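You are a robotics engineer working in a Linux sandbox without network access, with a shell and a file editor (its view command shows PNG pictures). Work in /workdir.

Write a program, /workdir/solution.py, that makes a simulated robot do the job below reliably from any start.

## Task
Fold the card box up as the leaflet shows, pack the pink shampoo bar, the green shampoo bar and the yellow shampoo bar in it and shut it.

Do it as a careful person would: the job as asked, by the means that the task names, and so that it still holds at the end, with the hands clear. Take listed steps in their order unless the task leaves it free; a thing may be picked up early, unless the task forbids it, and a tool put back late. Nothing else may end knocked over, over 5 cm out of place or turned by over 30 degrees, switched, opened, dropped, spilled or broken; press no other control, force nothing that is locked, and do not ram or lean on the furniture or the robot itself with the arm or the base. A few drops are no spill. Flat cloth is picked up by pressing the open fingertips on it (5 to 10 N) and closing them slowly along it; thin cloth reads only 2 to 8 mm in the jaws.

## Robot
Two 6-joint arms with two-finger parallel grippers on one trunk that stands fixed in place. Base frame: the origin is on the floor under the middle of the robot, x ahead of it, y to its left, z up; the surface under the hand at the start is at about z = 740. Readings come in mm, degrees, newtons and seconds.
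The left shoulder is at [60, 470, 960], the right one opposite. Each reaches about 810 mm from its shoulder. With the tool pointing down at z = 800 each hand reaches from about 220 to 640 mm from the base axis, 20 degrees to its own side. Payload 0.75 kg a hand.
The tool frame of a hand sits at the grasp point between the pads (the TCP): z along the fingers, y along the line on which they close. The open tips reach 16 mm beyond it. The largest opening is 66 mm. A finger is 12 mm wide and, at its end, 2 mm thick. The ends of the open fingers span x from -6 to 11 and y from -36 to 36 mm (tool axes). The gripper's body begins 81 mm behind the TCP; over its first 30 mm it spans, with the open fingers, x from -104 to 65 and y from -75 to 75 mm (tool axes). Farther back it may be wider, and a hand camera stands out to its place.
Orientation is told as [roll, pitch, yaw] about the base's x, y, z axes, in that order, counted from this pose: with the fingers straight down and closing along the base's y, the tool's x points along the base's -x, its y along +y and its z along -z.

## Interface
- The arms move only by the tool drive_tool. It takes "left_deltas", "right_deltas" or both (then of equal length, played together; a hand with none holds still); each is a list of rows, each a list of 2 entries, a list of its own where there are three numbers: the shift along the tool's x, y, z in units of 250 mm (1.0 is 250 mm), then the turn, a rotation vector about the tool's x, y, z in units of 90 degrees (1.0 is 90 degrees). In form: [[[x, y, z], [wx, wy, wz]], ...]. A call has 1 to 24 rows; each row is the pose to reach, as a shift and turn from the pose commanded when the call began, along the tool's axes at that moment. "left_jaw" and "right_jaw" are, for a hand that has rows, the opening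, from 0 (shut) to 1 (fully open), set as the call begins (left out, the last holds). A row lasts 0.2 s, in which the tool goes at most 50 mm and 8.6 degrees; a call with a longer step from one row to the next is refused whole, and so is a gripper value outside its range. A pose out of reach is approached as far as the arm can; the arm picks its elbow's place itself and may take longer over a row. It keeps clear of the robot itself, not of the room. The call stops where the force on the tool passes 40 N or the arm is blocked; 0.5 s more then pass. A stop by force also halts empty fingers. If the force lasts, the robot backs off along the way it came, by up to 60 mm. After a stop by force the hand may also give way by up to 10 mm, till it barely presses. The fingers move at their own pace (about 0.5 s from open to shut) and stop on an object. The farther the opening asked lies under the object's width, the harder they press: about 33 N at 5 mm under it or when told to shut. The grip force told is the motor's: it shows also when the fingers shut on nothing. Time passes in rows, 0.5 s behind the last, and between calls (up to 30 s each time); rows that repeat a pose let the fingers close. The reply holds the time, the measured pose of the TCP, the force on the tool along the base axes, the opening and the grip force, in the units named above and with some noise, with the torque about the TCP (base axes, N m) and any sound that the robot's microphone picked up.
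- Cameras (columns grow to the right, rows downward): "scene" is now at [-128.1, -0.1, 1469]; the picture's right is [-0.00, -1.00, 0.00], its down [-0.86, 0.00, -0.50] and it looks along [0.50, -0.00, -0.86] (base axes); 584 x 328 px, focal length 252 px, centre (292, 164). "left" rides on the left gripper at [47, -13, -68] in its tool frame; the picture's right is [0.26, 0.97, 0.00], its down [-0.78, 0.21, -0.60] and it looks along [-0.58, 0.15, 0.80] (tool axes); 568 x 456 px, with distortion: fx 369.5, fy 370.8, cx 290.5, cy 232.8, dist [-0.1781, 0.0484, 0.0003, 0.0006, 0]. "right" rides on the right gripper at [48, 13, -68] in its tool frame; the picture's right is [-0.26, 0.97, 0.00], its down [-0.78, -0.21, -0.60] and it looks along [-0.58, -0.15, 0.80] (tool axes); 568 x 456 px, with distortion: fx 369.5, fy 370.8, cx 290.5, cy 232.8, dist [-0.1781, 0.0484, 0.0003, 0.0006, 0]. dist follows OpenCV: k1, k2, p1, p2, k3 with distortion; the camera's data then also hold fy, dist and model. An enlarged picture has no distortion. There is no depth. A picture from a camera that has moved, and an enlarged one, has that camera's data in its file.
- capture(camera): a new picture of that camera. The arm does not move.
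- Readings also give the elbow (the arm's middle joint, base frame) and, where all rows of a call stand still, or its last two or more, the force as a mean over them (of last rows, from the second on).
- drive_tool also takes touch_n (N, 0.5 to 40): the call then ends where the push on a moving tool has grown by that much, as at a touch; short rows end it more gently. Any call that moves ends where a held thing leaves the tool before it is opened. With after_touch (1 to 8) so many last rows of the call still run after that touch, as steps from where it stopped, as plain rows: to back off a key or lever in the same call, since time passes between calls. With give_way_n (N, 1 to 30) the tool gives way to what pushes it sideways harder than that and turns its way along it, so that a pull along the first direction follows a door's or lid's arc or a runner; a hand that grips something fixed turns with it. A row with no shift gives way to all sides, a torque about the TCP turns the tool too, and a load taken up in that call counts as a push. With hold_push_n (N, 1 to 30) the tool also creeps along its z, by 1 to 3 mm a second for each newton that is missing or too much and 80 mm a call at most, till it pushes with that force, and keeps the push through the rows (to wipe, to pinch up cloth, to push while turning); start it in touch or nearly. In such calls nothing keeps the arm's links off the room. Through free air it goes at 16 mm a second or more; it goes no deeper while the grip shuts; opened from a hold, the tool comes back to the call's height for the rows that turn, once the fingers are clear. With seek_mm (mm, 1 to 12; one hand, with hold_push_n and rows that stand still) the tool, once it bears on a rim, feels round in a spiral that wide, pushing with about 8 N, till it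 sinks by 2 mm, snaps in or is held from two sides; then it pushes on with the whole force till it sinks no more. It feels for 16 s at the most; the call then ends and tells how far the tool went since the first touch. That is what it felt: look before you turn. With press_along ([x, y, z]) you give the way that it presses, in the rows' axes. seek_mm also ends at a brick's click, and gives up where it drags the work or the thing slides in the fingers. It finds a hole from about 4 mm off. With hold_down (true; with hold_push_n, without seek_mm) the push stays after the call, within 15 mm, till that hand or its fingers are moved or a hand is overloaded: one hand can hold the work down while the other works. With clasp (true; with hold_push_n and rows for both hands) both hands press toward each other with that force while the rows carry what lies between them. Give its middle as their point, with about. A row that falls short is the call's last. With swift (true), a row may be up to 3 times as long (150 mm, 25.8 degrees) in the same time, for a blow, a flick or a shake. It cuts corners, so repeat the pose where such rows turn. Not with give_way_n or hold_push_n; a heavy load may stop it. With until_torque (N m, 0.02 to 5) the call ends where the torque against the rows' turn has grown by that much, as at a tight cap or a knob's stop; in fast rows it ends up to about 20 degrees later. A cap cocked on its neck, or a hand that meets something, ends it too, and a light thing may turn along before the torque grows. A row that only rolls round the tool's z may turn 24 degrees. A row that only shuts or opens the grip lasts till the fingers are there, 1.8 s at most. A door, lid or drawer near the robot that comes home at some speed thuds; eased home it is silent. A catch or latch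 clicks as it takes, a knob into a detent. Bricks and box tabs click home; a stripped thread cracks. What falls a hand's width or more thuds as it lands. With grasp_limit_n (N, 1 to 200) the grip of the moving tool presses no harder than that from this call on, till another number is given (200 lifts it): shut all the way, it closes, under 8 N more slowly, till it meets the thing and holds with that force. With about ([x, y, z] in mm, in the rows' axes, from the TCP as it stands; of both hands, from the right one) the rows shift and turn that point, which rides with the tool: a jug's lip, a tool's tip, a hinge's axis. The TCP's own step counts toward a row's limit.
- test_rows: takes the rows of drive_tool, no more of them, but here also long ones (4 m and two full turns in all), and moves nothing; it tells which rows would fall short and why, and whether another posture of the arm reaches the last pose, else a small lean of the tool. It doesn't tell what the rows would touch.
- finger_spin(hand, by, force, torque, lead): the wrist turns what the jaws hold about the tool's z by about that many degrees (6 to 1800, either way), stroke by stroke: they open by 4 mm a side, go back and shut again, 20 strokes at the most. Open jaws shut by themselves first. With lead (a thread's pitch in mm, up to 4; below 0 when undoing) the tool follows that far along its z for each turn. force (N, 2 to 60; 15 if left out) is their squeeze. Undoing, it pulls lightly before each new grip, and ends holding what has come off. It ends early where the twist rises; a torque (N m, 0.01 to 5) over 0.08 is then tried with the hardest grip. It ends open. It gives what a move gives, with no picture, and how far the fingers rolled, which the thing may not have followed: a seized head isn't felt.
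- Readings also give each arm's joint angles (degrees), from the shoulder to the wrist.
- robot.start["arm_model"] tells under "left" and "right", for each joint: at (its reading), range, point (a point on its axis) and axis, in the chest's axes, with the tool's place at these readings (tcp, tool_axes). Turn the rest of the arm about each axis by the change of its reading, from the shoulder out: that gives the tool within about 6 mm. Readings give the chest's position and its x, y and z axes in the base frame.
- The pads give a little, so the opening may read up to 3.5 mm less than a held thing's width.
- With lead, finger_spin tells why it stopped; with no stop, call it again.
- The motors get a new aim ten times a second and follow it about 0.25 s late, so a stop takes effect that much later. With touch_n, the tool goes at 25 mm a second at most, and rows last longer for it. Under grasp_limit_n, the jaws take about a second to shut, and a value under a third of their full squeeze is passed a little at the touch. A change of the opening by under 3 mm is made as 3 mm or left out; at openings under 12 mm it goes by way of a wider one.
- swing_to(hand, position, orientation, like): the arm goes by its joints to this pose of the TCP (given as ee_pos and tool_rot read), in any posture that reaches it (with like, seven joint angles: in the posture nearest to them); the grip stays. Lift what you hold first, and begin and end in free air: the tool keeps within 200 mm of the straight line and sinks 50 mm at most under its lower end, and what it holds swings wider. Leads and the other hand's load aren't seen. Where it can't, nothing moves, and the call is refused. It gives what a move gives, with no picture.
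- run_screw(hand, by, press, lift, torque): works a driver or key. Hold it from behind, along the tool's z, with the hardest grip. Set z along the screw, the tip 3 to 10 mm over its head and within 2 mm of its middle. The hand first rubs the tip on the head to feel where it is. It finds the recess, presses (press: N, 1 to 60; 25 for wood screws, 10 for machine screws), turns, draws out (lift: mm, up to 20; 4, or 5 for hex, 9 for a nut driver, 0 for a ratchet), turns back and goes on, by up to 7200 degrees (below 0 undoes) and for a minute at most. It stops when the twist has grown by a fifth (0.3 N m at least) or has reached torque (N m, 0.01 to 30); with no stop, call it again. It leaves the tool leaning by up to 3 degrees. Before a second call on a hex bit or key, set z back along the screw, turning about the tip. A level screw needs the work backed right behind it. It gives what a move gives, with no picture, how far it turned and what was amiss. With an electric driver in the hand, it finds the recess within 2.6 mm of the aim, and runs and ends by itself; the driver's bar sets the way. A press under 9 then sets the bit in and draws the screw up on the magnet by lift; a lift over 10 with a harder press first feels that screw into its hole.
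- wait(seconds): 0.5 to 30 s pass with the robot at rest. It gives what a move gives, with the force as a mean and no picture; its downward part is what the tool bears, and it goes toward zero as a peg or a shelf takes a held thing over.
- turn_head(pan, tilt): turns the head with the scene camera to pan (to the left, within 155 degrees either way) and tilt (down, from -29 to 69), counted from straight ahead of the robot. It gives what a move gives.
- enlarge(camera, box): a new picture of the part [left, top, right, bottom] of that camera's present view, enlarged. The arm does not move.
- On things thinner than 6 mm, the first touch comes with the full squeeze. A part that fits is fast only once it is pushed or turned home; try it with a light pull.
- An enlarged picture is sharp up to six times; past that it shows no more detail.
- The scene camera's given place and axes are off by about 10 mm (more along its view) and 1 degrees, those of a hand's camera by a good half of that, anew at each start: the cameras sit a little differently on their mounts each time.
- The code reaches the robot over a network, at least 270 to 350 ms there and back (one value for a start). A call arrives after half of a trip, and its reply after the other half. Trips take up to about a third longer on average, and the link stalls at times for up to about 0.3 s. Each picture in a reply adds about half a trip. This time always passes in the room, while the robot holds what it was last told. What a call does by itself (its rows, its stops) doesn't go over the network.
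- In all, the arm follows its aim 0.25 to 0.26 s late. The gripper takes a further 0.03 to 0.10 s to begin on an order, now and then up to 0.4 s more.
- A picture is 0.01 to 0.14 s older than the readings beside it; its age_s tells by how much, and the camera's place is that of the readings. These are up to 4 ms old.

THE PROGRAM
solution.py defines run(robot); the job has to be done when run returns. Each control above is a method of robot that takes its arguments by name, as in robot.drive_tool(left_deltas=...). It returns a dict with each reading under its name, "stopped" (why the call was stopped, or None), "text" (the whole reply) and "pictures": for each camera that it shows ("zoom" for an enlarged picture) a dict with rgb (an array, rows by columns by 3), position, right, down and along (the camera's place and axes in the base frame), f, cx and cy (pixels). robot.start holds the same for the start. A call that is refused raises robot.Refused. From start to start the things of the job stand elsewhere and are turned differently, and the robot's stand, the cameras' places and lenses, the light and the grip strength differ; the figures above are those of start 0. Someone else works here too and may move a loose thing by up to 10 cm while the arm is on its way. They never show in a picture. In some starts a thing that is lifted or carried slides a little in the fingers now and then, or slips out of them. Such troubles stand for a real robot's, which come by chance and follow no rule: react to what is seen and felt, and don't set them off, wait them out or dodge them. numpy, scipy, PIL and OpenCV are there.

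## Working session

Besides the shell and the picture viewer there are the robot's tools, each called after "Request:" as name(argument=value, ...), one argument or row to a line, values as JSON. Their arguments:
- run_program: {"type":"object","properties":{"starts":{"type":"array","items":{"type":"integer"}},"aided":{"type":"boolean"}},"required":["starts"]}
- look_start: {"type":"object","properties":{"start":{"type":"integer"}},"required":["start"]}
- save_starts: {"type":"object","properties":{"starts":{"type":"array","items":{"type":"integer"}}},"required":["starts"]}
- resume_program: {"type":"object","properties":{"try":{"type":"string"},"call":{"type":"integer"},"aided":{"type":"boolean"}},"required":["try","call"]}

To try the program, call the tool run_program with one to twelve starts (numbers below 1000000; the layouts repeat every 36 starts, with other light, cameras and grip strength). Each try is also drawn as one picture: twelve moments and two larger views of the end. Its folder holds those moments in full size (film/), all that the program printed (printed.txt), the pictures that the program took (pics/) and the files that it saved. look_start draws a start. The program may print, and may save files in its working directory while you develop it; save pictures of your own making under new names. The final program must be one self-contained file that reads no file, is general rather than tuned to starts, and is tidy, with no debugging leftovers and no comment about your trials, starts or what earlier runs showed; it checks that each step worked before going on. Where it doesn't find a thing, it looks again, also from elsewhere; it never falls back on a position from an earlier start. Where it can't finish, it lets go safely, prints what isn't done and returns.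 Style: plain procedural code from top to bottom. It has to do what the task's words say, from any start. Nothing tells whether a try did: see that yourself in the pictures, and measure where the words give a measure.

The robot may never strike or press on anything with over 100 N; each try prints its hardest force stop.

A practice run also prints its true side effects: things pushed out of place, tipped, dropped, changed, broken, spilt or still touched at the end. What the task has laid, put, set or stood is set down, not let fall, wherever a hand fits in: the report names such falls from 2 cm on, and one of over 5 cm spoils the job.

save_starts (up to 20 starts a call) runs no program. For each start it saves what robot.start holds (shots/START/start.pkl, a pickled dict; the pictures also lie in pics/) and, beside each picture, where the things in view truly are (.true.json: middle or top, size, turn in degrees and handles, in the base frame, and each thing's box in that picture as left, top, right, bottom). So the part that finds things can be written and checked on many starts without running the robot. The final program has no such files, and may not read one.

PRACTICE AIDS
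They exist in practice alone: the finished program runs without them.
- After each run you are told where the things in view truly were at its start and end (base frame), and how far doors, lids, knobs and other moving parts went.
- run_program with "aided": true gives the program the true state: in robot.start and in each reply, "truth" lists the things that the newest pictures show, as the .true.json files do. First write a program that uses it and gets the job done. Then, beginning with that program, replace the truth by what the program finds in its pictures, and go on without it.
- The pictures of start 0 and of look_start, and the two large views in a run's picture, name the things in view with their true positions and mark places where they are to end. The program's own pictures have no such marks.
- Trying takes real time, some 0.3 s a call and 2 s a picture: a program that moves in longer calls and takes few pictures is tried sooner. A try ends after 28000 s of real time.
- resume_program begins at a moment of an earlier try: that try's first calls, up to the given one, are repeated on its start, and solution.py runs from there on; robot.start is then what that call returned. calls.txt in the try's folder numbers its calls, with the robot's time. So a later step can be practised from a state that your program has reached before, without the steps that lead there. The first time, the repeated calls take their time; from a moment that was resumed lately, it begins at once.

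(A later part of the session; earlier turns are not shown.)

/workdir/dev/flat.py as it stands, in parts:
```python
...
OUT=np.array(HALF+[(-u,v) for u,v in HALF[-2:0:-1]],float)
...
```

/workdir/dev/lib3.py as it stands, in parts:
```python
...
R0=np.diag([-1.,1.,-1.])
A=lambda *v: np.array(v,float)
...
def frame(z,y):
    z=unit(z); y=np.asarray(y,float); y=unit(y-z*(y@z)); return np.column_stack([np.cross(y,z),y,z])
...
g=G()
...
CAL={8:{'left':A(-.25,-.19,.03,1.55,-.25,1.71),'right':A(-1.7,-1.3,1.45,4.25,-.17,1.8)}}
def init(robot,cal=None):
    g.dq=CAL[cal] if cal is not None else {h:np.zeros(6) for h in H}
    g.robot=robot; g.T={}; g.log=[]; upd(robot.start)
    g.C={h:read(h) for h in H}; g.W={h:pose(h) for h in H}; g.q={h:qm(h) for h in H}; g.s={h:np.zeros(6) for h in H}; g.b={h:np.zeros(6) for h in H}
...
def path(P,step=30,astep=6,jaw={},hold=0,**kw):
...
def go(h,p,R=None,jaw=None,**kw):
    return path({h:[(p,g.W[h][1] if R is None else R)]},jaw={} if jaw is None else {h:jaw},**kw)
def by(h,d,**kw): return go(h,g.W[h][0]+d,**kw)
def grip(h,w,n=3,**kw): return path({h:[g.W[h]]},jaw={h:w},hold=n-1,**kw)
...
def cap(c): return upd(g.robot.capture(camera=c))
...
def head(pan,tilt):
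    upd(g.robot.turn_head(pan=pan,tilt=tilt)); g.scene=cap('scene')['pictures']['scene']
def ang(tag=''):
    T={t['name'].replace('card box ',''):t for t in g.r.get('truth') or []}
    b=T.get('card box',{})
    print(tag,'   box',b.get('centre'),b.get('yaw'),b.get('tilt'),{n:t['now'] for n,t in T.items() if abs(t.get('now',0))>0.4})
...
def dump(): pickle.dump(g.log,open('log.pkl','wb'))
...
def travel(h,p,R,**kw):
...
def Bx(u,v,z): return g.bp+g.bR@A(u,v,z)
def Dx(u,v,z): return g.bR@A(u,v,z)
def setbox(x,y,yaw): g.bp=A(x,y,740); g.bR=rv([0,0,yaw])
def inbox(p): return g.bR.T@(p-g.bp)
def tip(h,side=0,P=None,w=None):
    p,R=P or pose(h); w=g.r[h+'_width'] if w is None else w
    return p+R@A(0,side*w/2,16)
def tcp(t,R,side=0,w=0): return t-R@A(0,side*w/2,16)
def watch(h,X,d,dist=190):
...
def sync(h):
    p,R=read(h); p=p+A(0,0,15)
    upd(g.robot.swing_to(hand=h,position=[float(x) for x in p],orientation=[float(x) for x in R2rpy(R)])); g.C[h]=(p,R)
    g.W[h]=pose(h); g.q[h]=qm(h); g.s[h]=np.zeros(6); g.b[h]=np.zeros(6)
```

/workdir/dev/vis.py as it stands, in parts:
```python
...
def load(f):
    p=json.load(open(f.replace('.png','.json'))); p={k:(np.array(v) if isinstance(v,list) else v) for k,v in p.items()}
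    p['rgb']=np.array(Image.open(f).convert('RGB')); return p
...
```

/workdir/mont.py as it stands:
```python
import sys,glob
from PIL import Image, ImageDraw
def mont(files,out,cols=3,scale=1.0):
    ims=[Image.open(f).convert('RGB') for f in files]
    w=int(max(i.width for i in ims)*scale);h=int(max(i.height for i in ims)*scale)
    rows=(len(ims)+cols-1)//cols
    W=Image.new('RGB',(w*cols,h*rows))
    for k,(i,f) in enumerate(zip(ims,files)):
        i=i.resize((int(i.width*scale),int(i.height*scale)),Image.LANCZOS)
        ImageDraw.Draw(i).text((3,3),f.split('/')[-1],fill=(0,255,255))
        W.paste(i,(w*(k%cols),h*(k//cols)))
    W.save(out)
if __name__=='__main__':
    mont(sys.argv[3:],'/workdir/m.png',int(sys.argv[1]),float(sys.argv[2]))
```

Request:
run_program(
  starts=[8],
  aided=true,
)

```text
start 8: the program ran to its end; ended at 43 s after 27 calls; force stops 0; side effects: none; picture: runs/017_start8/film.png
truly, at the start (base frame, mm): card box middle [400.0, 9.0, 741.0], turned 172.0 degrees; shampoo bar middle [300.0, 353.0, 759.0], turned -102.0 degrees; card box inside top [400.0, 7.0, 743.0], turned 172.0 degrees; shampoo bar middle [386.0, 325.0, 759.0], turned -116.0 degrees; shampoo bar middle [471.0, 297.0, 759.0], turned -105.0 degrees; card box right side middle [282.0, 26.0, 741.0], turned to 0.0 degrees (shut 90.0, open 0.0); card box right back ear middle [269.0, -66.0, 741.0], turned to 0.0 degrees (shut 90.0, open 0.0); card box right front ear middle [297.0, 122.0, 741.0], turned to -0.0 degrees (shut 90.0, open 0.0); drying board middle [386.0, 325.0, 744.0], turned -108.0 degrees; card box back wall middle [387.0, -84.0, 741.0], turned to -0.0 degrees (shut 90.0, open 0.0); card box front wall middle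 [414.0, 102.0, 741.0], turned to -0.0 degrees (shut 90.0, open 0.0); card box right lid wing middle [265.0, -159.0, 741.0], turned to 0.0 degrees (shut 90.0, open 0.0); card box wall top middle [418.0, 128.0, 741.0], turned to -0.0 degrees (shut 90.0, open 0.0); card box inner wall middle [422.0, 153.0, 741.0], turned to 0.0 degrees (shut 90.0, open 0.0); card box lid middle [374.0, -172.0, 741.0], turned to 0.0 degrees (shut 90.0, open 0.0); card box left side middle [518.0, -8.0, 741.0], turned to 0.0 degrees (shut 90.0, open 0.0)
truly, at the end (base frame, mm): card box middle [397.0, 2.0, 741.0], turned 173.0 degrees; shampoo bar middle [300.0, 353.0, 759.0], turned -102.0 degrees; card box inside top [397.0, 0.0, 743.0], turned 173.0 degrees; shampoo bar middle [386.0, 325.0, 759.0], turned -116.0 degrees; shampoo bar middle [471.0, 297.0, 759.0], turned -105.0 degrees; card box right back ear middle [267.0, -76.0, 742.0], turned to 0.4 degrees (shut 90.0, open 0.0); card box right side middle [278.0, 17.0, 742.0], turned to 0.4 degrees (shut 90.0, open 0.0); card box right lid wing middle [265.0, -169.0, 742.0], turned to 0.1 degrees (shut 90.0, open 0.0); card box right front ear middle [291.0, 113.0, 742.0], turned to 0.3 degrees (shut 90.0, open 0.0); card box back wall middle [385.0, -92.0, 742.0], turned to 0.0 degrees (shut 90.0, open 0.0); card box lid middle [374.0, -180.0, 742.0], turned to -0.0 degrees (shut 90.0, open 0.0); card box front wall middle [408.0, 95.0, 742.0], turned to 0.1 degrees (shut 90.0, open 0.0); card box wall top middle [412.0, 121.0, 742.0], turned to -0.0 degrees (shut 90.0, open 0.0); card box inner wall middle [415.0, 146.0, 742.0], turned to -0.0 degrees (shut 90.0, open 0.0); card box lid flap middle [363.0, -264.0, 742.0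], turned to 0.0 degrees (shut 90.0, open 0.0); card box left side middle [515.0, -13.0, 742.0], turned to 0.1 degrees (shut 90.0, open 0.0)
truly, parts that move: card box right side turns from 90 (shut) to 0 (open) degrees: 0 at the start, 0 to 0.4 on the way, 0.4 at the end; card box right back ear turns from 90 (shut) to 0 (open) degrees: 0 at the start, 0 to 0.4 on the way, 0.4 at the end; card box right front ear turns from 90 (shut) to 0 (open) degrees: -0 at the start, -0 to 0.3 on the way, 0.3 at the end; card box back wall turns from 90 (shut) to 0 (open) degrees: -0 at the start, -0 to 0.1 on the way, 0 at the end; card box front wall turns from 90 (shut) to 0 (open) degrees: -0 at the start, -0 to 0.1 on the way, 0.1 at the end; card box right lid wing turns from 90 (shut) to 0 (open) degrees: 0 at the start, 0 to 0.1 on the way, 0.1 at the end; card box wall top turns from 90 (shut) to 0 (open) degrees: -0 at the start, -0 to -0 on the way, -0 at the end; card box inner wall turns from 90 (shut) to 0 (open) degrees: 0 at the start, 0 to 0 on the way, -0 at the end
above w 66.0 f 0.1 tips [80.7 -0.3 15.3] [146.6  -0.9  12.5]    box [400.0, 9.0, 741.0] 172.0 0 {}
down w 66.0 f 0.1 tips [80.2  0.2  2.4] [146.1  -0.3  -0.5]    box [400.0, 9.0, 741.0] 172.0 0 {}
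close w 58.9 f 7.1 tips [81.3  2.   2.6] [140.1   1.7  -0.2]    box [400.0, 8.0, 741.0] 172.0 0 {}
t w 45.1 f 0.1 tips [82.  5.  3.] [126.8   4.7   7.5]    box [400.0, 5.0, 741.0] 172.0 0 {}
open w 50.2 f 0.1 tips [81.1  5.7  2.7] [131.    5.4   8. ]    box [401.0, 5.0, 741.0] 172.0 0 {}
up w 50.9 f 0.0 tips [81.1  2.4 55.7] [131.7   2.4  61.2]    box [401.0, 5.0, 741.0] 172.0 0 {}
above w 65.8 f 0.3 tips [80.2 -0.  15.6] [146.   -0.4  12.8]    box [401.0, 5.0, 741.0] 172.0 0 {}
down w 66.0 f 0.5 tips [80.1 -1.3  2.3] [146.1  -1.8  -0.6]    box [402.0, 5.0, 741.0] 172.0 0 {}
close w 63.4 f 4.5 tips [81.1 -0.5  2.3] [144.4  -1.   -0.5]    box [401.0, 4.0, 741.0] 172.0 0 {}
t w 30.6 f 0.0 tips [85.3  3.   4. ] [112.    2.8  19. ]    box [397.0, 2.0, 741.0] 173.0 0 {}
open w 36.1 f 0.0 tips [86.4  4.8  3.8] [117.7   4.4  21.9]    box [397.0, 0.0, 741.0] 173.0 0 {}
up w 37.0 f 0.0 tips [87.   2.2 55.9] [119.1   2.1  74.3]    box [397.0, 2.0, 741.0] 173.0 0 {}
```

```bash
cd /workdir && cat > dev/e7.py <<'EOF'
def st(tag,h='left'):
    print(tag,'w',g.r[h+'_width'],'f',g.r[h+'_finger_force'],'tips',inbox(tip(h,1)),inbox(tip(h,-1)),end=''); ang()
def run(robot):
    init(robot,8); setbox(400.3,9.2,171.6)
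    try:
        sync('left'); sync('right')
        h='left'
        travel('right',[330,-400,1000],R0)
        head(0,60)
        watch('right',Bx(120,0,10),Dx(-.15,1,.55),230)
        s=-1
        def P(u,tilt,w,z):
            R=frame(Dx(np.sin(np.radians(tilt)),0,-np.cos(np.radians(tilt))),s*Dx(1,0,0)); return tcp(Bx(u,0,z),R,-s,w),R
        travel(h,*P(80,-2.6,66,80)); cap('right')
        for lim,zz,t0,tt in ((6,-6,-1,(1,4,7)),(8,-10,-1,(1,4,8,12,16,20))):
            b=g.T['card box']; setbox(b['centre'][0],b['centre'][1],b['yaw'])
            go(h,*P(78,t0,66,15),jaw=66); st('above')
            go(h,*P(78,t0,66,zz),hold=1,step=10); st('down')
            go(h,*P(78,t0,63,zz),jaw=0,hold=7,grasp_limit_n=lim); st('close'); cap('right')
            for t in tt:
                go(h,*P(78,t,g.r[h+'_width'],zz),hold=1,astep=1.5); st('t%d'%t)
                if g.r[h+'_width']<50: break
            cap('right')
            grip(h,min(66,g.r[h+'_width']+6),grasp_limit_n=200); st('open'); cap('right')
            by(h,A(0,0,60)); st('up')
            if g.T['right side']['now']>4: break
    finally: dump()
EOF
cat dev/lib3.py dev/e7.py > solution.py
```

```text
(no output)
```

Request:
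run_program(
  starts=[8],
  aided=true,
)

```text
start 8: the program ran to its end; ended at 54 s after 33 calls; force stops 0; side effects: none; picture: runs/018_start8/film.png
truly, at the start (base frame, mm): card box middle [400.0, 9.0, 741.0], turned 172.0 degrees; shampoo bar middle [300.0, 353.0, 759.0], turned -102.0 degrees; card box inside top [400.0, 7.0, 743.0], turned 172.0 degrees; shampoo bar middle [386.0, 325.0, 759.0], turned -116.0 degrees; shampoo bar middle [471.0, 297.0, 759.0], turned -105.0 degrees; card box right side middle [282.0, 26.0, 741.0], turned to 0.0 degrees (shut 90.0, open 0.0); card box right back ear middle [269.0, -66.0, 741.0], turned to 0.0 degrees (shut 90.0, open 0.0); card box right front ear middle [297.0, 122.0, 741.0], turned to -0.0 degrees (shut 90.0, open 0.0); drying board middle [386.0, 325.0, 744.0], turned -108.0 degrees; card box back wall middle [387.0, -84.0, 741.0], turned to -0.0 degrees (shut 90.0, open 0.0); card box front wall middle [414.0, 102.0, 741.0], turned to -0.0 degrees (shut 90.0, open 0.0); card box right lid wing middle [265.0, -159.0, 741.0], turned to 0.0 degrees (shut 90.0, open 0.0); card box wall top middle [418.0, 128.0, 741.0], turned to -0.0 degrees (shut 90.0, open 0.0); card box inner wall middle [422.0, 153.0, 741.0], turned to 0.0 degrees (shut 90.0, open 0.0); card box lid middle [374.0, -172.0, 741.0], turned to 0.0 degrees (shut 90.0, open 0.0); card box left side middle [518.0, -8.0, 741.0], turned to 0.0 degrees (shut 90.0, open 0.0)
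truly, at the end (base frame, mm): card box middle [399.0, 2.0, 741.0], turned 173.0 degrees; shampoo bar middle [300.0, 353.0, 759.0], turned -102.0 degrees; card box inside top [399.0, 0.0, 743.0], turned 173.0 degrees; shampoo bar middle [386.0, 325.0, 759.0], turned -116.0 degrees; shampoo bar middle [471.0, 297.0, 759.0], turned -105.0 degrees; card box right side middle [281.0, 17.0, 743.0], turned to 2.6 degrees (shut 90.0, open 0.0); card box right back ear middle [269.0, -76.0, 743.0], turned to 0.3 degrees (shut 90.0, open 0.0); card box right lid wing middle [267.0, -169.0, 742.0], turned to 0.2 degrees (shut 90.0, open 0.0); card box right front ear middle [293.0, 113.0, 743.0], turned to 0.0 degrees (shut 90.0, open 0.0); card box back wall middle [387.0, -92.0, 742.0], turned to 0.0 degrees (shut 90.0, open 0.0); card box lid middle [375.0, -180.0, 742.0], turned to -0.1 degrees (shut 90.0, open 0.0); card box front wall middle [411.0, 95.0, 742.0], turned to 0.1 degrees (shut 90.0, open 0.0); card box wall top middle [414.0, 121.0, 742.0], turned to 0.0 degrees (shut 90.0, open 0.0); card box inner wall middle [418.0, 146.0, 742.0], turned to -0.0 degrees (shut 90.0, open 0.0); card box lid flap middle [364.0, -264.0, 742.0], turned to 0.0 degrees (shut 90.0, open 0.0); card box left back ear middle [505.0, -107.0, 742.0], turned to 0.2 degrees (shut 90.0, open 0.0)
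truly, parts that move: card box right side turns from 90 (shut) to 0 (open) degrees: 0 at the start, 0 to 18 on the way, 2.6 at the end; card box right back ear turns from 90 (shut) to 0 (open) degrees: 0 at the start, 0 to 0.3 on the way, 0.3 at the end; card box right front ear turns from 90 (shut) to 0 (open) degrees: -0 at the start, -0 to -0 on the way, 0 at the end; card box back wall turns from 90 (shut) to 0 (open) degrees: -0 at the start, -0 to 0.1 on the way, 0 at the end; card box front wall turns from 90 (shut) to 0 (open) degrees: -0 at the start, -0 to 0.1 on the way, 0.1 at the end; card box right lid wing turns from 90 (shut) to 0 (open) degrees: 0 at the start, 0 to 0.2 on the way, 0.2 at the end; card box wall top turns from 90 (shut) to 0 (open) degrees: -0 at the start, -0 to -0 on the way, 0 at the end; card box inner wall turns from 90 (shut) to 0 (open) degrees: 0 at the start, 0 to 0 on the way, -0 at the end
above w 66.0 f 0.1 tips [79.5  1.1 17.1] [145.5   1.   15.8]    box [400.0, 9.0, 741.0] 172.0 0 {}
down w 65.5 f 0.1 tips [76.7  4.   2.5] [142.1   4.    0.8]    box [402.0, 7.0, 741.0] 172.0 0 {}
close w 61.3 f 4.9 tips [76.8  4.7  2.7] [138.1   4.8   1.3]    box [402.0, 6.0, 741.0] 172.0 0 {}
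t1 w 61.2 f 5.0 tips [76.6  4.7  2.8] [137.8   4.8   3.2]    box [402.0, 6.0, 741.0] 172.0 0 {'right side': 2.8}
t4 w 61.0 f 3.9 tips [76.8  4.9  3. ] [137.7   5.    6.8]    box [402.0, 6.0, 741.0] 172.0 0 {'right side': 7.0}
t7 w 45.4 f 0.0 tips [79.9  4.7  3.2] [125.1   4.7   8.3]    box [399.0, 7.0, 741.0] 172.0 0 {}
open w 51.3 f 0.3 tips [79.2  6.5  3.1] [130.1   6.3   9. ]    box [400.0, 5.0, 741.0] 172.0 0 {}
up w 51.9 f 0.0 tips [82.4  1.  57.2] [133.9   1.   63.6]    box [399.0, 6.0, 741.0] 172.0 0 {}
above w 65.8 f 0.1 tips [77.9  0.2 17.7] [143.7  -0.2  16.6]    box [399.0, 6.0, 741.0] 172.0 0 {}
down w 65.2 f 0.0 tips [77.  -0.   2.4] [142.2   0.    0.9]    box [400.0, 6.0, 741.0] 172.0 0 {}
close w 61.6 f 7.4 tips [75.7  2.7  2.7] [137.3   2.9   0.8]    box [401.0, 3.0, 741.0] 172.0 0 {}
t1 w 61.3 f 6.5 tips [74.8  4.4  2.7] [136.1   4.8   3.3]    box [402.0, 1.0, 741.0] 172.0 0 {'right side': 3.5}
t4 w 61.0 f 5.6 tips [74.7  4.8  2.8] [135.6   5.    6.2]    box [402.0, 1.0, 741.0] 172.0 0 {'right side': 7.1}
t8 w 60.6 f 9.2 tips [74.6  4.7  2.8] [134.7   5.   10.6]    box [403.0, 1.0, 741.0] 172.0 0 {'right side': 12.8}
t12 w 60.1 f 8.0 tips [74.4  5.   2.7] [133.3   5.2  14.4]    box [403.0, 1.0, 741.0] 172.0 0 {'right side': 18.0}
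t16 w 45.8 f 0.1 tips [77.   4.9  3.3] [121.2   5.   15.2]    box [400.0, 1.0, 741.0] 172.0 0 {'right side': 2.5}
open w 51.3 f 0.1 tips [78.9  5.6  3.3] [128.3   5.4  17.4]    box [399.0, 1.0, 741.0] 173.0 0 {'right side': 2.6}
up w 52.2 f 0.1 tips [80.3  1.1 51.7] [130.4   1.   66.1]    box [399.0, 2.0, 741.0] 173.0 0 {'right side': 2.6}
```

```bash
cd /workdir
ls runs/*/pics/*zoom*.png; ls *.png
```

```text
runs/004_start1/pics/006_zoom.png
runs/004_start1/pics/007_zoom.png
runs/004_start1/pics/008_zoom.png
runs/004_start1/pics/009_zoom.png
runs/004_start1/pics/010_zoom.png
runs/004_start1/pics/011_zoom.png
runs/005_start1/pics/015_zoom.png
runs/005_start1/pics/018_zoom.png
runs/006_start1/pics/003_zoom.png
runs/006_start1/pics/006_zoom.png
runs/006_start1/pics/007_zoom.png
runs/006_start1/pics/010_zoom.png
runs/006_start1/pics/011_zoom.png
runs/008_start8/pics/033_zoom.png
runs/010_start8/pics/051_zoom.png
runs/013_start0/pics/006_zoom.png
runs/013_start8/pics/006_zoom.png
m.png
```

```bash
cd /workdir && python3 mont.py 3 1 runs/004_start1/pics/0{06,07,08,09,10,11}_zoom.png
```

```text
(no output)
```

View /workdir/m.png

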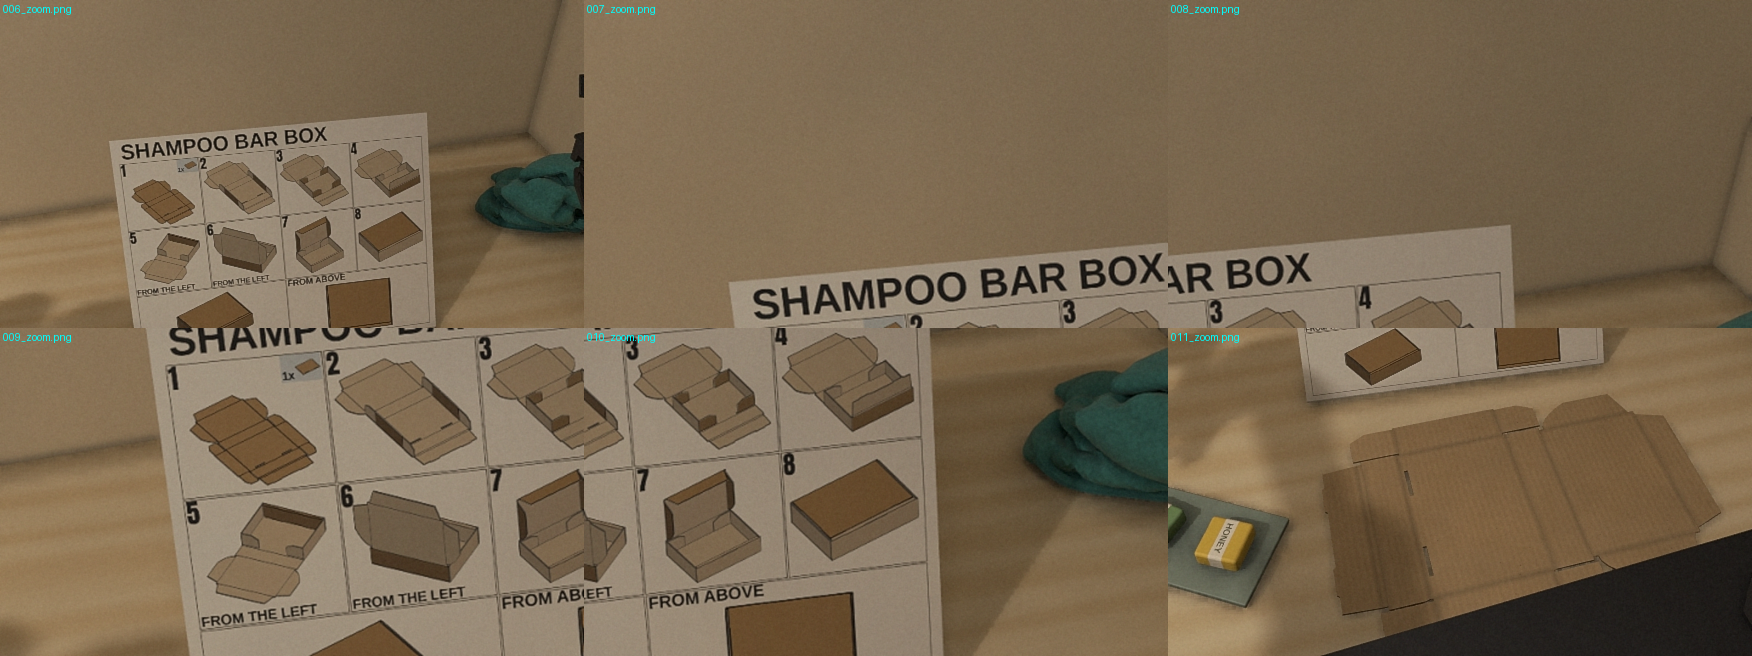

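```bash
cd /workdir && cat > dev/e7.py <<'EOF'
def st(tag,h='left'):
    b=g.T['card box']
    print(tag,'w%.1f f%.0f'%(g.r[h+'_width'],g.r[h+'_finger_force']),inbox(tip(h,1))[::2],inbox(tip(h,-1))[::2],'F',np.round(g.r[h+'_contact_force'][2]),b['centre'][:2],g.T['right side']['now'])
def rebox():
    b=g.T['card box']; setbox(b['centre'][0],b['centre'][1],b['yaw'])
def run(robot):
    init(robot,8); setbox(400.3,9.2,171.6)
    try:
        sync('left'); sync('right')
        h='left'
        travel('right',[330,-400,1000],R0)
        head(0,60)
        watch('right',Bx(120,0,10),Dx(-.15,1,.55),230)
        s=-1
        def P(u,tilt,w,z):
            R=frame(Dx(np.sin(np.radians(tilt)),0,-np.cos(np.radians(tilt))),s*Dx(1,0,0)); return tcp(Bx(u,0,z),R,-s,w),R
        travel(h,*P(80,-2.6,66,80)); cap('right')
        for k in range(4):
            lim,zz,t0=12,-15,-1.5
            rebox(); a=g.T['right side']['now']
            if a>55: break
            go(h,*P(80,t0,66,50),jaw=66); go(h,*P(80,t0,66,8))
            go(h,*P(80,t0,66,zz),hold=1,step=10); st('down')
            go(h,*P(80,t0,63,zz),jaw=0,hold=7,grasp_limit_n=lim); st('close')
            for t in (2,6,10,14,18,22,26):
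                go(h,*P(80,t,g.r[h+'_width'],zz),hold=1,astep=2); st('t%d'%t)
                if g.r[h+'_finger_force']<2 or g.r[h+'_width']<30: break
            cap('right')
            go(h,*P(80,t,g.r[h+'_width'],3),jaw=66,grasp_limit_n=200)
            by(h,A(0,0,45)); st('up')
        cap('right')
    finally: dump()
EOF
cat dev/lib3.py dev/e7.py > solution.py
```

```text
(no output)
```

Request:
run_program(
  starts=[8],
  aided=true,
)

```text
start 8: the program ran to its end; ended at 109 s after 66 calls; force stops 0; side effects: none; picture: runs/019_start8/film.png
truly, at the start (base frame, mm): card box middle [400.0, 9.0, 741.0], turned 172.0 degrees; shampoo bar middle [300.0, 353.0, 759.0], turned -102.0 degrees; card box inside top [400.0, 7.0, 743.0], turned 172.0 degrees; shampoo bar middle [386.0, 325.0, 759.0], turned -116.0 degrees; shampoo bar middle [471.0, 297.0, 759.0], turned -105.0 degrees; card box right side middle [282.0, 26.0, 741.0], turned to 0.0 degrees (shut 90.0, open 0.0); card box right back ear middle [269.0, -66.0, 741.0], turned to 0.0 degrees (shut 90.0, open 0.0); card box right front ear middle [297.0, 122.0, 741.0], turned to -0.0 degrees (shut 90.0, open 0.0); drying board middle [386.0, 325.0, 744.0], turned -108.0 degrees; card box back wall middle [387.0, -84.0, 741.0], turned to -0.0 degrees (shut 90.0, open 0.0); card box front wall middle [414.0, 102.0, 741.0], turned to -0.0 degrees (shut 90.0, open 0.0); card box right lid wing middle [265.0, -159.0, 741.0], turned to 0.0 degrees (shut 90.0, open 0.0); card box wall top middle [418.0, 128.0, 741.0], turned to -0.0 degrees (shut 90.0, open 0.0); card box inner wall middle [422.0, 153.0, 741.0], turned to 0.0 degrees (shut 90.0, open 0.0); card box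 lid middle [374.0, -172.0, 741.0], turned to 0.0 degrees (shut 90.0, open 0.0); card box left side middle [518.0, -8.0, 741.0], turned to 0.0 degrees (shut 90.0, open 0.0)
truly, at the end (base frame, mm): card box middle [460.0, -3.0, 741.0], turned 168.0 degrees; shampoo bar middle [300.0, 353.0, 759.0], turned -102.0 degrees; shampoo bar middle [386.0, 325.0, 759.0], turned -116.0 degrees; shampoo bar middle [471.0, 297.0, 759.0], turned -105.0 degrees; card box right side middle [346.0, 21.0, 752.0], turned to 26.2 degrees (shut 90.0, open 0.0); card box right back ear middle [327.0, -71.0, 751.0], turned to 0.1 degrees (shut 90.0, open 0.0); card box right lid wing middle [315.0, -163.0, 742.0], turned to 0.2 degrees (shut 90.0, open 0.0); card box right front ear middle [365.0, 116.0, 751.0], turned to 0.0 degrees (shut 90.0, open 0.0); card box front wall middle [479.0, 90.0, 742.0], turned to 0.3 degrees (shut 90.0, open 0.0); card box back wall middle [441.0, -95.0, 742.0], turned to 0.0 degrees (shut 90.0, open 0.0); card box wall top middle [484.0, 115.0, 742.0], turned to 0.0 degrees (shut 90.0, open 0.0); card box lid middle [422.0, -182.0, 742.0], turned to -0.0 degrees (shut 90.0, open 0.0); card box inner wall middle [490.0, 140.0, 742.0], turned to 0.0 degrees (shut 90.0, open 0.0); card box lid flap middle [405.0, -265.0, 742.0], turned to -0.0 degrees (shut 90.0, open 0.0); card box left back ear middle [557.0, -119.0, 742.0], turned to 0.5 degrees (shut 90.0, open 0.0); card box left front ear middle [596.0, 68.0, 742.0], turned to 0.2 degrees (shut 90.0, open 0.0)
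truly, parts that move: card box right side turns from 90 (shut) to 0 (open) degrees: 0 at the start, 0 to 53.2 on the way, 26.2 at the end; card box right back ear turns from 90 (shut) to 0 (open) degrees: 0 at the start, 0 to 0.1 on the way, 0.1 at the end; card box right front ear turns from 90 (shut) to 0 (open) degrees: -0 at the start, -0 to -0 on the way, 0 at the end; card box back wall turns from 90 (shut) to 0 (open) degrees: -0 at the start, -0 to 0.1 on the way, 0 at the end; card box front wall turns from 90 (shut) to 0 (open) degrees: -0 at the start, -0 to 0.3 on the way, 0.3 at the end; card box right lid wing turns from 90 (shut) to 0 (open) degrees: 0 at the start, 0 to 0.2 on the way, 0.2 at the end; card box wall top turns from 90 (shut) to 0 (open) degrees: -0 at the start, -0 to -0 on the way, 0 at the end; card box inner wall turns from 90 (shut) to 0 (open) degrees: 0 at the start, 0 to 0 on the way, 0 at the end
 4.0] 0.5
t2 w57.9 f9 [76.9  2.5] [134.8   3.8] F 19.0 [404.0, 3.0] 5.2
t6 w57.6 f10 [76.4  2.6] [133.7   8.1] F 20.0 [405.0, 3.0] 10.6
t10 w57.1 f9 [76.2  3. ] [132.6  12.2] F 19.0 [405.0, 3.0] 15.8
t14 w56.9 f10 [76.2  3. ] [131.6  16.1] F 19.0 [405.0, 3.0] 21.1
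t18 w55.9 f9 [76.7  3.3] [130.1  19.9] F 17.0 [405.0, 2.0] 26.0
t22 w53.2 f8 [78.9  3.6] [128.4  23.1] F 16.0 [405.0, 2.0] 30.3
t26 w49.0 f8 [82.9  3.7] [127.   25.1] F 17.0 [405.0, 2.0] 33.4
up w66.0 f0 [72.9 46. ] [132.2  75.1] F -5.0 [417.0, 0.0] 12.3
down w65.4 f0 [77.3  2.4] [142.6  -0.3] F 24.0 [419.0, -3.0] 12.3
close w58.9 f10 [76.8  2.5] [135.6  -0.2] F 23.0 [419.0, -5.0] 12.2
t2 w57.8 f9 [75.3  2.6] [133.1   3.7] F 19.0 [421.0, -8.0] 17.8
t6 w57.1 f10 [75.3  2.7] [132.1   7.8] F 18.0 [421.0, -8.0] 23.4
t10 w56.5 f10 [75.2  3.1] [131.   12.1] F 17.0 [421.0, -8.0] 28.9
t14 w55.8 f10 [75.2  3.1] [129.5  15.8] F 16.0 [421.0, -8.0] 34.3
t18 w53.4 f8 [76.8  3.5] [127.9  19.2] F 16.0 [421.0, -9.0] 39.0
t22 w46.6 f8 [82.4  3.7] [125.7  20.9] F 16.0 [422.0, -9.0] 42.8
t26 w40.8 f8 [87.5  3.9] [124.2  21.9] F 17.0 [424.0, -10.0] 44.0
up w65.7 f0 [69.3 42.4] [128.3  71.3] F -4.0 [436.0, -13.0] 20.0
down w65.2 f0 [76.1  2.6] [141.2  -0.1] F 21.0 [436.0, -14.0] 20.0
close w55.6 f9 [77.2  2.7] [132.8   0.2] F 16.0 [438.0, -17.0] 20.3
t2 w53.5 f9 [78.2  2.7] [131.7   3.6] F 16.0 [439.0, -17.0] 25.3
t6 w49.2 f9 [81.4  3. ] [130.4   7.5] F 16.0 [440.0, -17.0] 30.7
t10 w43.4 f7 [85.3  3.1] [128.1  10.2] F 15.0 [442.0, -18.0] 34.8
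t14 w38.5 f10 [85.2  3.5] [122.6  12.5] F 14.0 [446.0, -20.0] 38.0
t18 w38.5 f10 [84.5  3.7] [121.2  15.2] F 14.0 [447.0, -20.0] 41.9
t22 w38.5 f10 [84.3  3.9] [120.5  16.8] F 12.0 [447.0, -20.0] 44.2
t26 w36.1 f9 [85.8  5.5] [119.   19.8] F 8.0 [447.0, -13.0] 49.1
up w66.0 f0 [74.1 35. ] [133.8  63.2] F -2.0 [455.0, -16.0] 23.2
down w66.0 f0 [81.1  3.2] [147.   -0.3] F 22.0 [455.0, -16.0] 23.2
close w53.9 f6 [85.7  2.5] [139.5  -0.2] F 20.0 [453.0, -17.0] 23.2
t2 w47.5 f10 [82.7  2.8] [130.2   2.9] F 14.0 [457.0, -23.0] 28.4
t6 w46.6 f10 [81.6  2.8] [128.1   6.1] F 14.0 [459.0, -24.0] 33.4
t10 w43.9 f8 [83.8  3.3] [127.2   9.4] F 14.0 [459.0, -24.0] 38.2
t14 w37.8 f8 [88.6  3.5] [125.5  11.5] F 15.0 [460.0, -25.0] 41.2
t18 w37.0 f10 [87.3  3.4] [122.8  13.6] F 14.0 [462.0, -25.0] 44.8
t22 w35.2 f9 [88.   4.8] [121.2  16.4] F 7.0 [463.0, -18.0] 49.2
t26 w34.6 f10 [100.6   5.5] [132.5  18.9] F 6.0 [454.0, -1.0] 53.2
up w65.5 f0 [81.  41.8] [141.5  66.7] F -2.0 [460.0, -3.0] 26.2
```

```bash
cd /workdir && cat $(ls -d runs/* | tail -1)/printed.txt | head -30
```

```text
down w65.2 f0 [78.3  2.4] [143.4  -0.2] F 22.0 [403.0, 5.0] 0.2
close w58.0 f10 [77.3  2.5] [135.3   0. ] F 20.0 [404.0, 4.0] 0.5
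t2 w57.9 f9 [76.9  2.5] [134.8   3.8] F 19.0 [404.0, 3.0] 5.2
t6 w57.6 f10 [76.4  2.6] [133.7   8.1] F 20.0 [405.0, 3.0] 10.6
t10 w57.1 f9 [76.2  3. ] [132.6  12.2] F 19.0 [405.0, 3.0] 15.8
t14 w56.9 f10 [76.2  3. ] [131.6  16.1] F 19.0 [405.0, 3.0] 21.1
t18 w55.9 f9 [76.7  3.3] [130.1  19.9] F 17.0 [405.0, 2.0] 26.0
t22 w53.2 f8 [78.9  3.6] [128.4  23.1] F 16.0 [405.0, 2.0] 30.3
t26 w49.0 f8 [82.9  3.7] [127.   25.1] F 17.0 [405.0, 2.0] 33.4
up w66.0 f0 [72.9 46. ] [132.2  75.1] F -5.0 [417.0, 0.0] 12.3
down w65.4 f0 [77.3  2.4] [142.6  -0.3] F 24.0 [419.0, -3.0] 12.3
close w58.9 f10 [76.8  2.5] [135.6  -0.2] F 23.0 [419.0, -5.0] 12.2
t2 w57.8 f9 [75.3  2.6] [133.1   3.7] F 19.0 [421.0, -8.0] 17.8
t6 w57.1 f10 [75.3  2.7] [132.1   7.8] F 18.0 [421.0, -8.0] 23.4
t10 w56.5 f10 [75.2  3.1] [131.   12.1] F 17.0 [421.0, -8.0] 28.9
t14 w55.8 f10 [75.2  3.1] [129.5  15.8] F 16.0 [421.0, -8.0] 34.3
t18 w53.4 f8 [76.8  3.5] [127.9  19.2] F 16.0 [421.0, -9.0] 39.0
t22 w46.6 f8 [82.4  3.7] [125.7  20.9] F 16.0 [422.0, -9.0] 42.8
t26 w40.8 f8 [87.5  3.9] [124.2  21.9] F 17.0 [424.0, -10.0] 44.0
up w65.7 f0 [69.3 42.4] [128.3  71.3] F -4.0 [436.0, -13.0] 20.0
down w65.2 f0 [76.1  2.6] [141.2  -0.1] F 21.0 [436.0, -14.0] 20.0
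close w55.6 f9 [77.2  2.7] [132.8   0.2] F 16.0 [438.0, -17.0] 20.3
t2 w53.5 f9 [78.2  2.7] [131.7   3.6] F 16.0 [439.0, -17.0] 25.3
t6 w49.2 f9 [81.4  3. ] [130.4   7.5] F 16.0 [440.0, -17.0] 30.7
t10 w43.4 f7 [85.3  3.1] [128.1  10.2] F 15.0 [442.0, -18.0] 34.8
t14 w38.5 f10 [85.2  3.5] [122.6  12.5] F 14.0 [446.0, -20.0] 38.0
t18 w38.5 f10 [84.5  3.7] [121.2  15.2] F 14.0 [447.0, -20.0] 41.9
t22 w38.5 f10 [84.3  3.9] [120.5  16.8] F 12.0 [447.0, -20.0] 44.2
t26 w36.1 f9 [85.8  5.5] [119.   19.8] F 8.0 [447.0, -13.0] 49.1
up w66.0 f0 [74.1 35. ] [133.8  63.2] F -2.0 [455.0, -16.0] 23.2
```

```bash
cd /workdir
python3 - <<'EOF'
import json,pickle,numpy as np,cv2,sys
from PIL import Image
sys.path.insert(0,'dev')
from flat import OUT
W=Image.new('RGB',(6*300,6*200),'white'); im=np.array(W)
for s in range(36):
    T={};bars=[]
    for c in ['scene','left','right']:
        for t in json.load(open(f'shots/{s}/pics/000_{c}.true.json'))['things']:
            if t['name']=='shampoo bar': bars.append(t)
            else: T[t['name']]=t
    ox,oy=(s%6)*300,(s//6)*200
    def P(p): return np.c_[ox+150-p[:,1]*.24,oy+195-(p[:,0]-0)*.24].astype(np.int32)
    def poly(t,pts,col):
        a=np.radians(t['yaw']); M=np.array([[np.cos(a),-np.sin(a)],[np.sin(a),np.cos(a)]]); cv2.polylines(im,[P(pts@M.T+t['centre'][:2])],True,col,1)
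    rect=lambda t:np.array([[-1,-1],[1,-1],[1,1],[-1,1]])*np.array(t['size'][:2])/2
    if 'card box' in T: poly(T['card box'],OUT,(150,90,0))
    for n,t in T.items():
        if not n.startswith('card box') and 'size' in t and 'centre' in t: poly(t,rect(t),(0,0,255))
    for t in bars: poly(t,rect(t),(255,0,0))
    cv2.polylines(im,[P(np.array([[170,-600.],[170,600]]))],False,(0,0,0),1)
    for y in (470,-470): cv2.circle(im,tuple(int(x) for x in P(np.array([[60,y]]))[0]),144,(200,200,200),1)
    cv2.putText(im,str(s),(ox+5,oy+20),0,.6,(0,0,0),1)
    if s<3: print({n:(t.get('centre'),t.get('size'),t.get('yaw')) for n,t in T.items() if not n.startswith('card box')})
Image.fromarray(im).save('m.png')
EOF
```

```text
{'drying board': ([499.0, 220.0, 744.0], [110.0, 280.0, 8.0], 65.0)}
{'drying board': ([411.0, 175.0, 744.0], [110.0, 280.0, 8.0], 148.0), 'box leaflet': ([628.0, -239.0, 873.0], [420.0, 193.0, 265.0], -97.0)}
{'drying board': ([431.0, 192.0, 744.0], [110.0, 280.0, 8.0], 26.0)}
```

View /workdir/m.png

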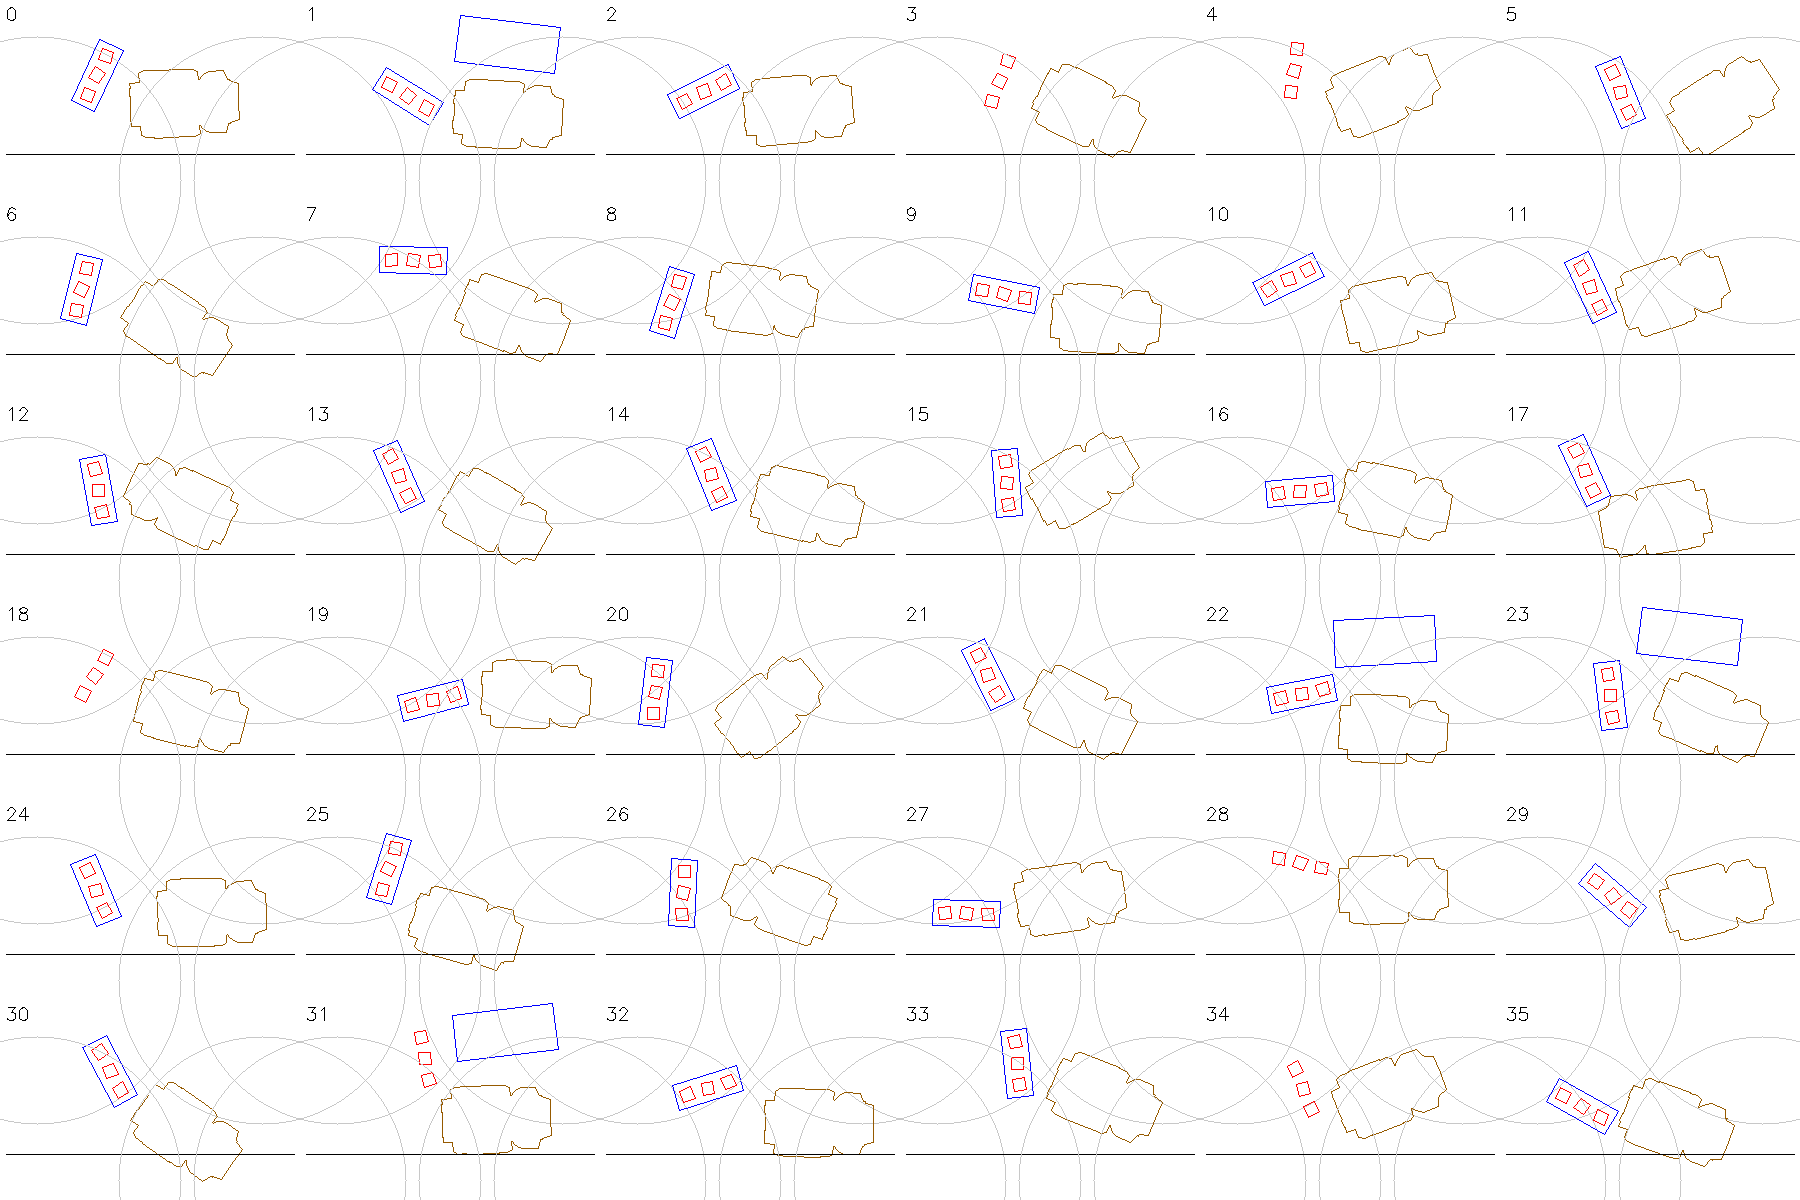

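```bash
cd /workdir && tail -4 runs/019_start8/calls.txt | cut -c1-200; cat > dev/e8.py <<'EOF'
def st(tag,h='left'):
    b=g.T['card box']
    print(tag,'w%.1f f%.0f'%(g.r[h+'_width'],g.r[h+'_finger_force']),inbox(tip(h,0))[::2],'F',np.round(g.r[h+'_contact_force']),b['centre'],b['tilt'],g.T['right side']['now'])
def rebox():
    b=g.T['card box']; setbox(b['centre'][0],b['centre'][1],b['yaw'])
def run(robot):
    init(robot,8)
    try:
        sync('left'); sync('right')
        h='left'
        head(0,60); rebox()
        watch('right',Bx(100,0,10),Dx(-.05,1,.45),230)
        def P(th,r,ga=None):
            a=np.radians(th); ga=np.radians(np.clip(th,42,138) if ga is None else ga)
            R=frame(-Dx(np.cos(ga),0,np.sin(ga)),-Dx(np.sin(ga),0,-np.cos(ga))); return tcp(Bx(96.5+r*np.cos(a),0,1.5+r*np.sin(a)),R),R
        for tgt in (90,115,138,150):
            rebox(); a=g.T['right side']['now']
            p,R=P(a,30); go(h,p-R[:,2]*40+A(0,0,20),R,jaw=22); go(h,p-R[:,2]*25,R); go(h,p,R,step=10); st('in'); cap('right')
            grip(h,0,5,grasp_limit_n=15); st('grip')
            path({h:[P(t,30) for t in np.linspace(a,tgt,14)]},hold=2); st('fold'); cap('right')
            grip(h,25 if tgt<130 else 10); st('open')
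            path({h:[P(t,30+(tgt-t)*.6) for t in np.linspace(tgt,tgt-35,5)]}); by(h,A(0,0,30)); st('out'); cap('right')
    finally: dump()
EOF
cat dev/lib3.py dev/e8.py > solution.py
```

```text
63 105.5 s capture
64 107.3 s drive_tool
65 108.5 s drive_tool
66 108.8 s capture
```

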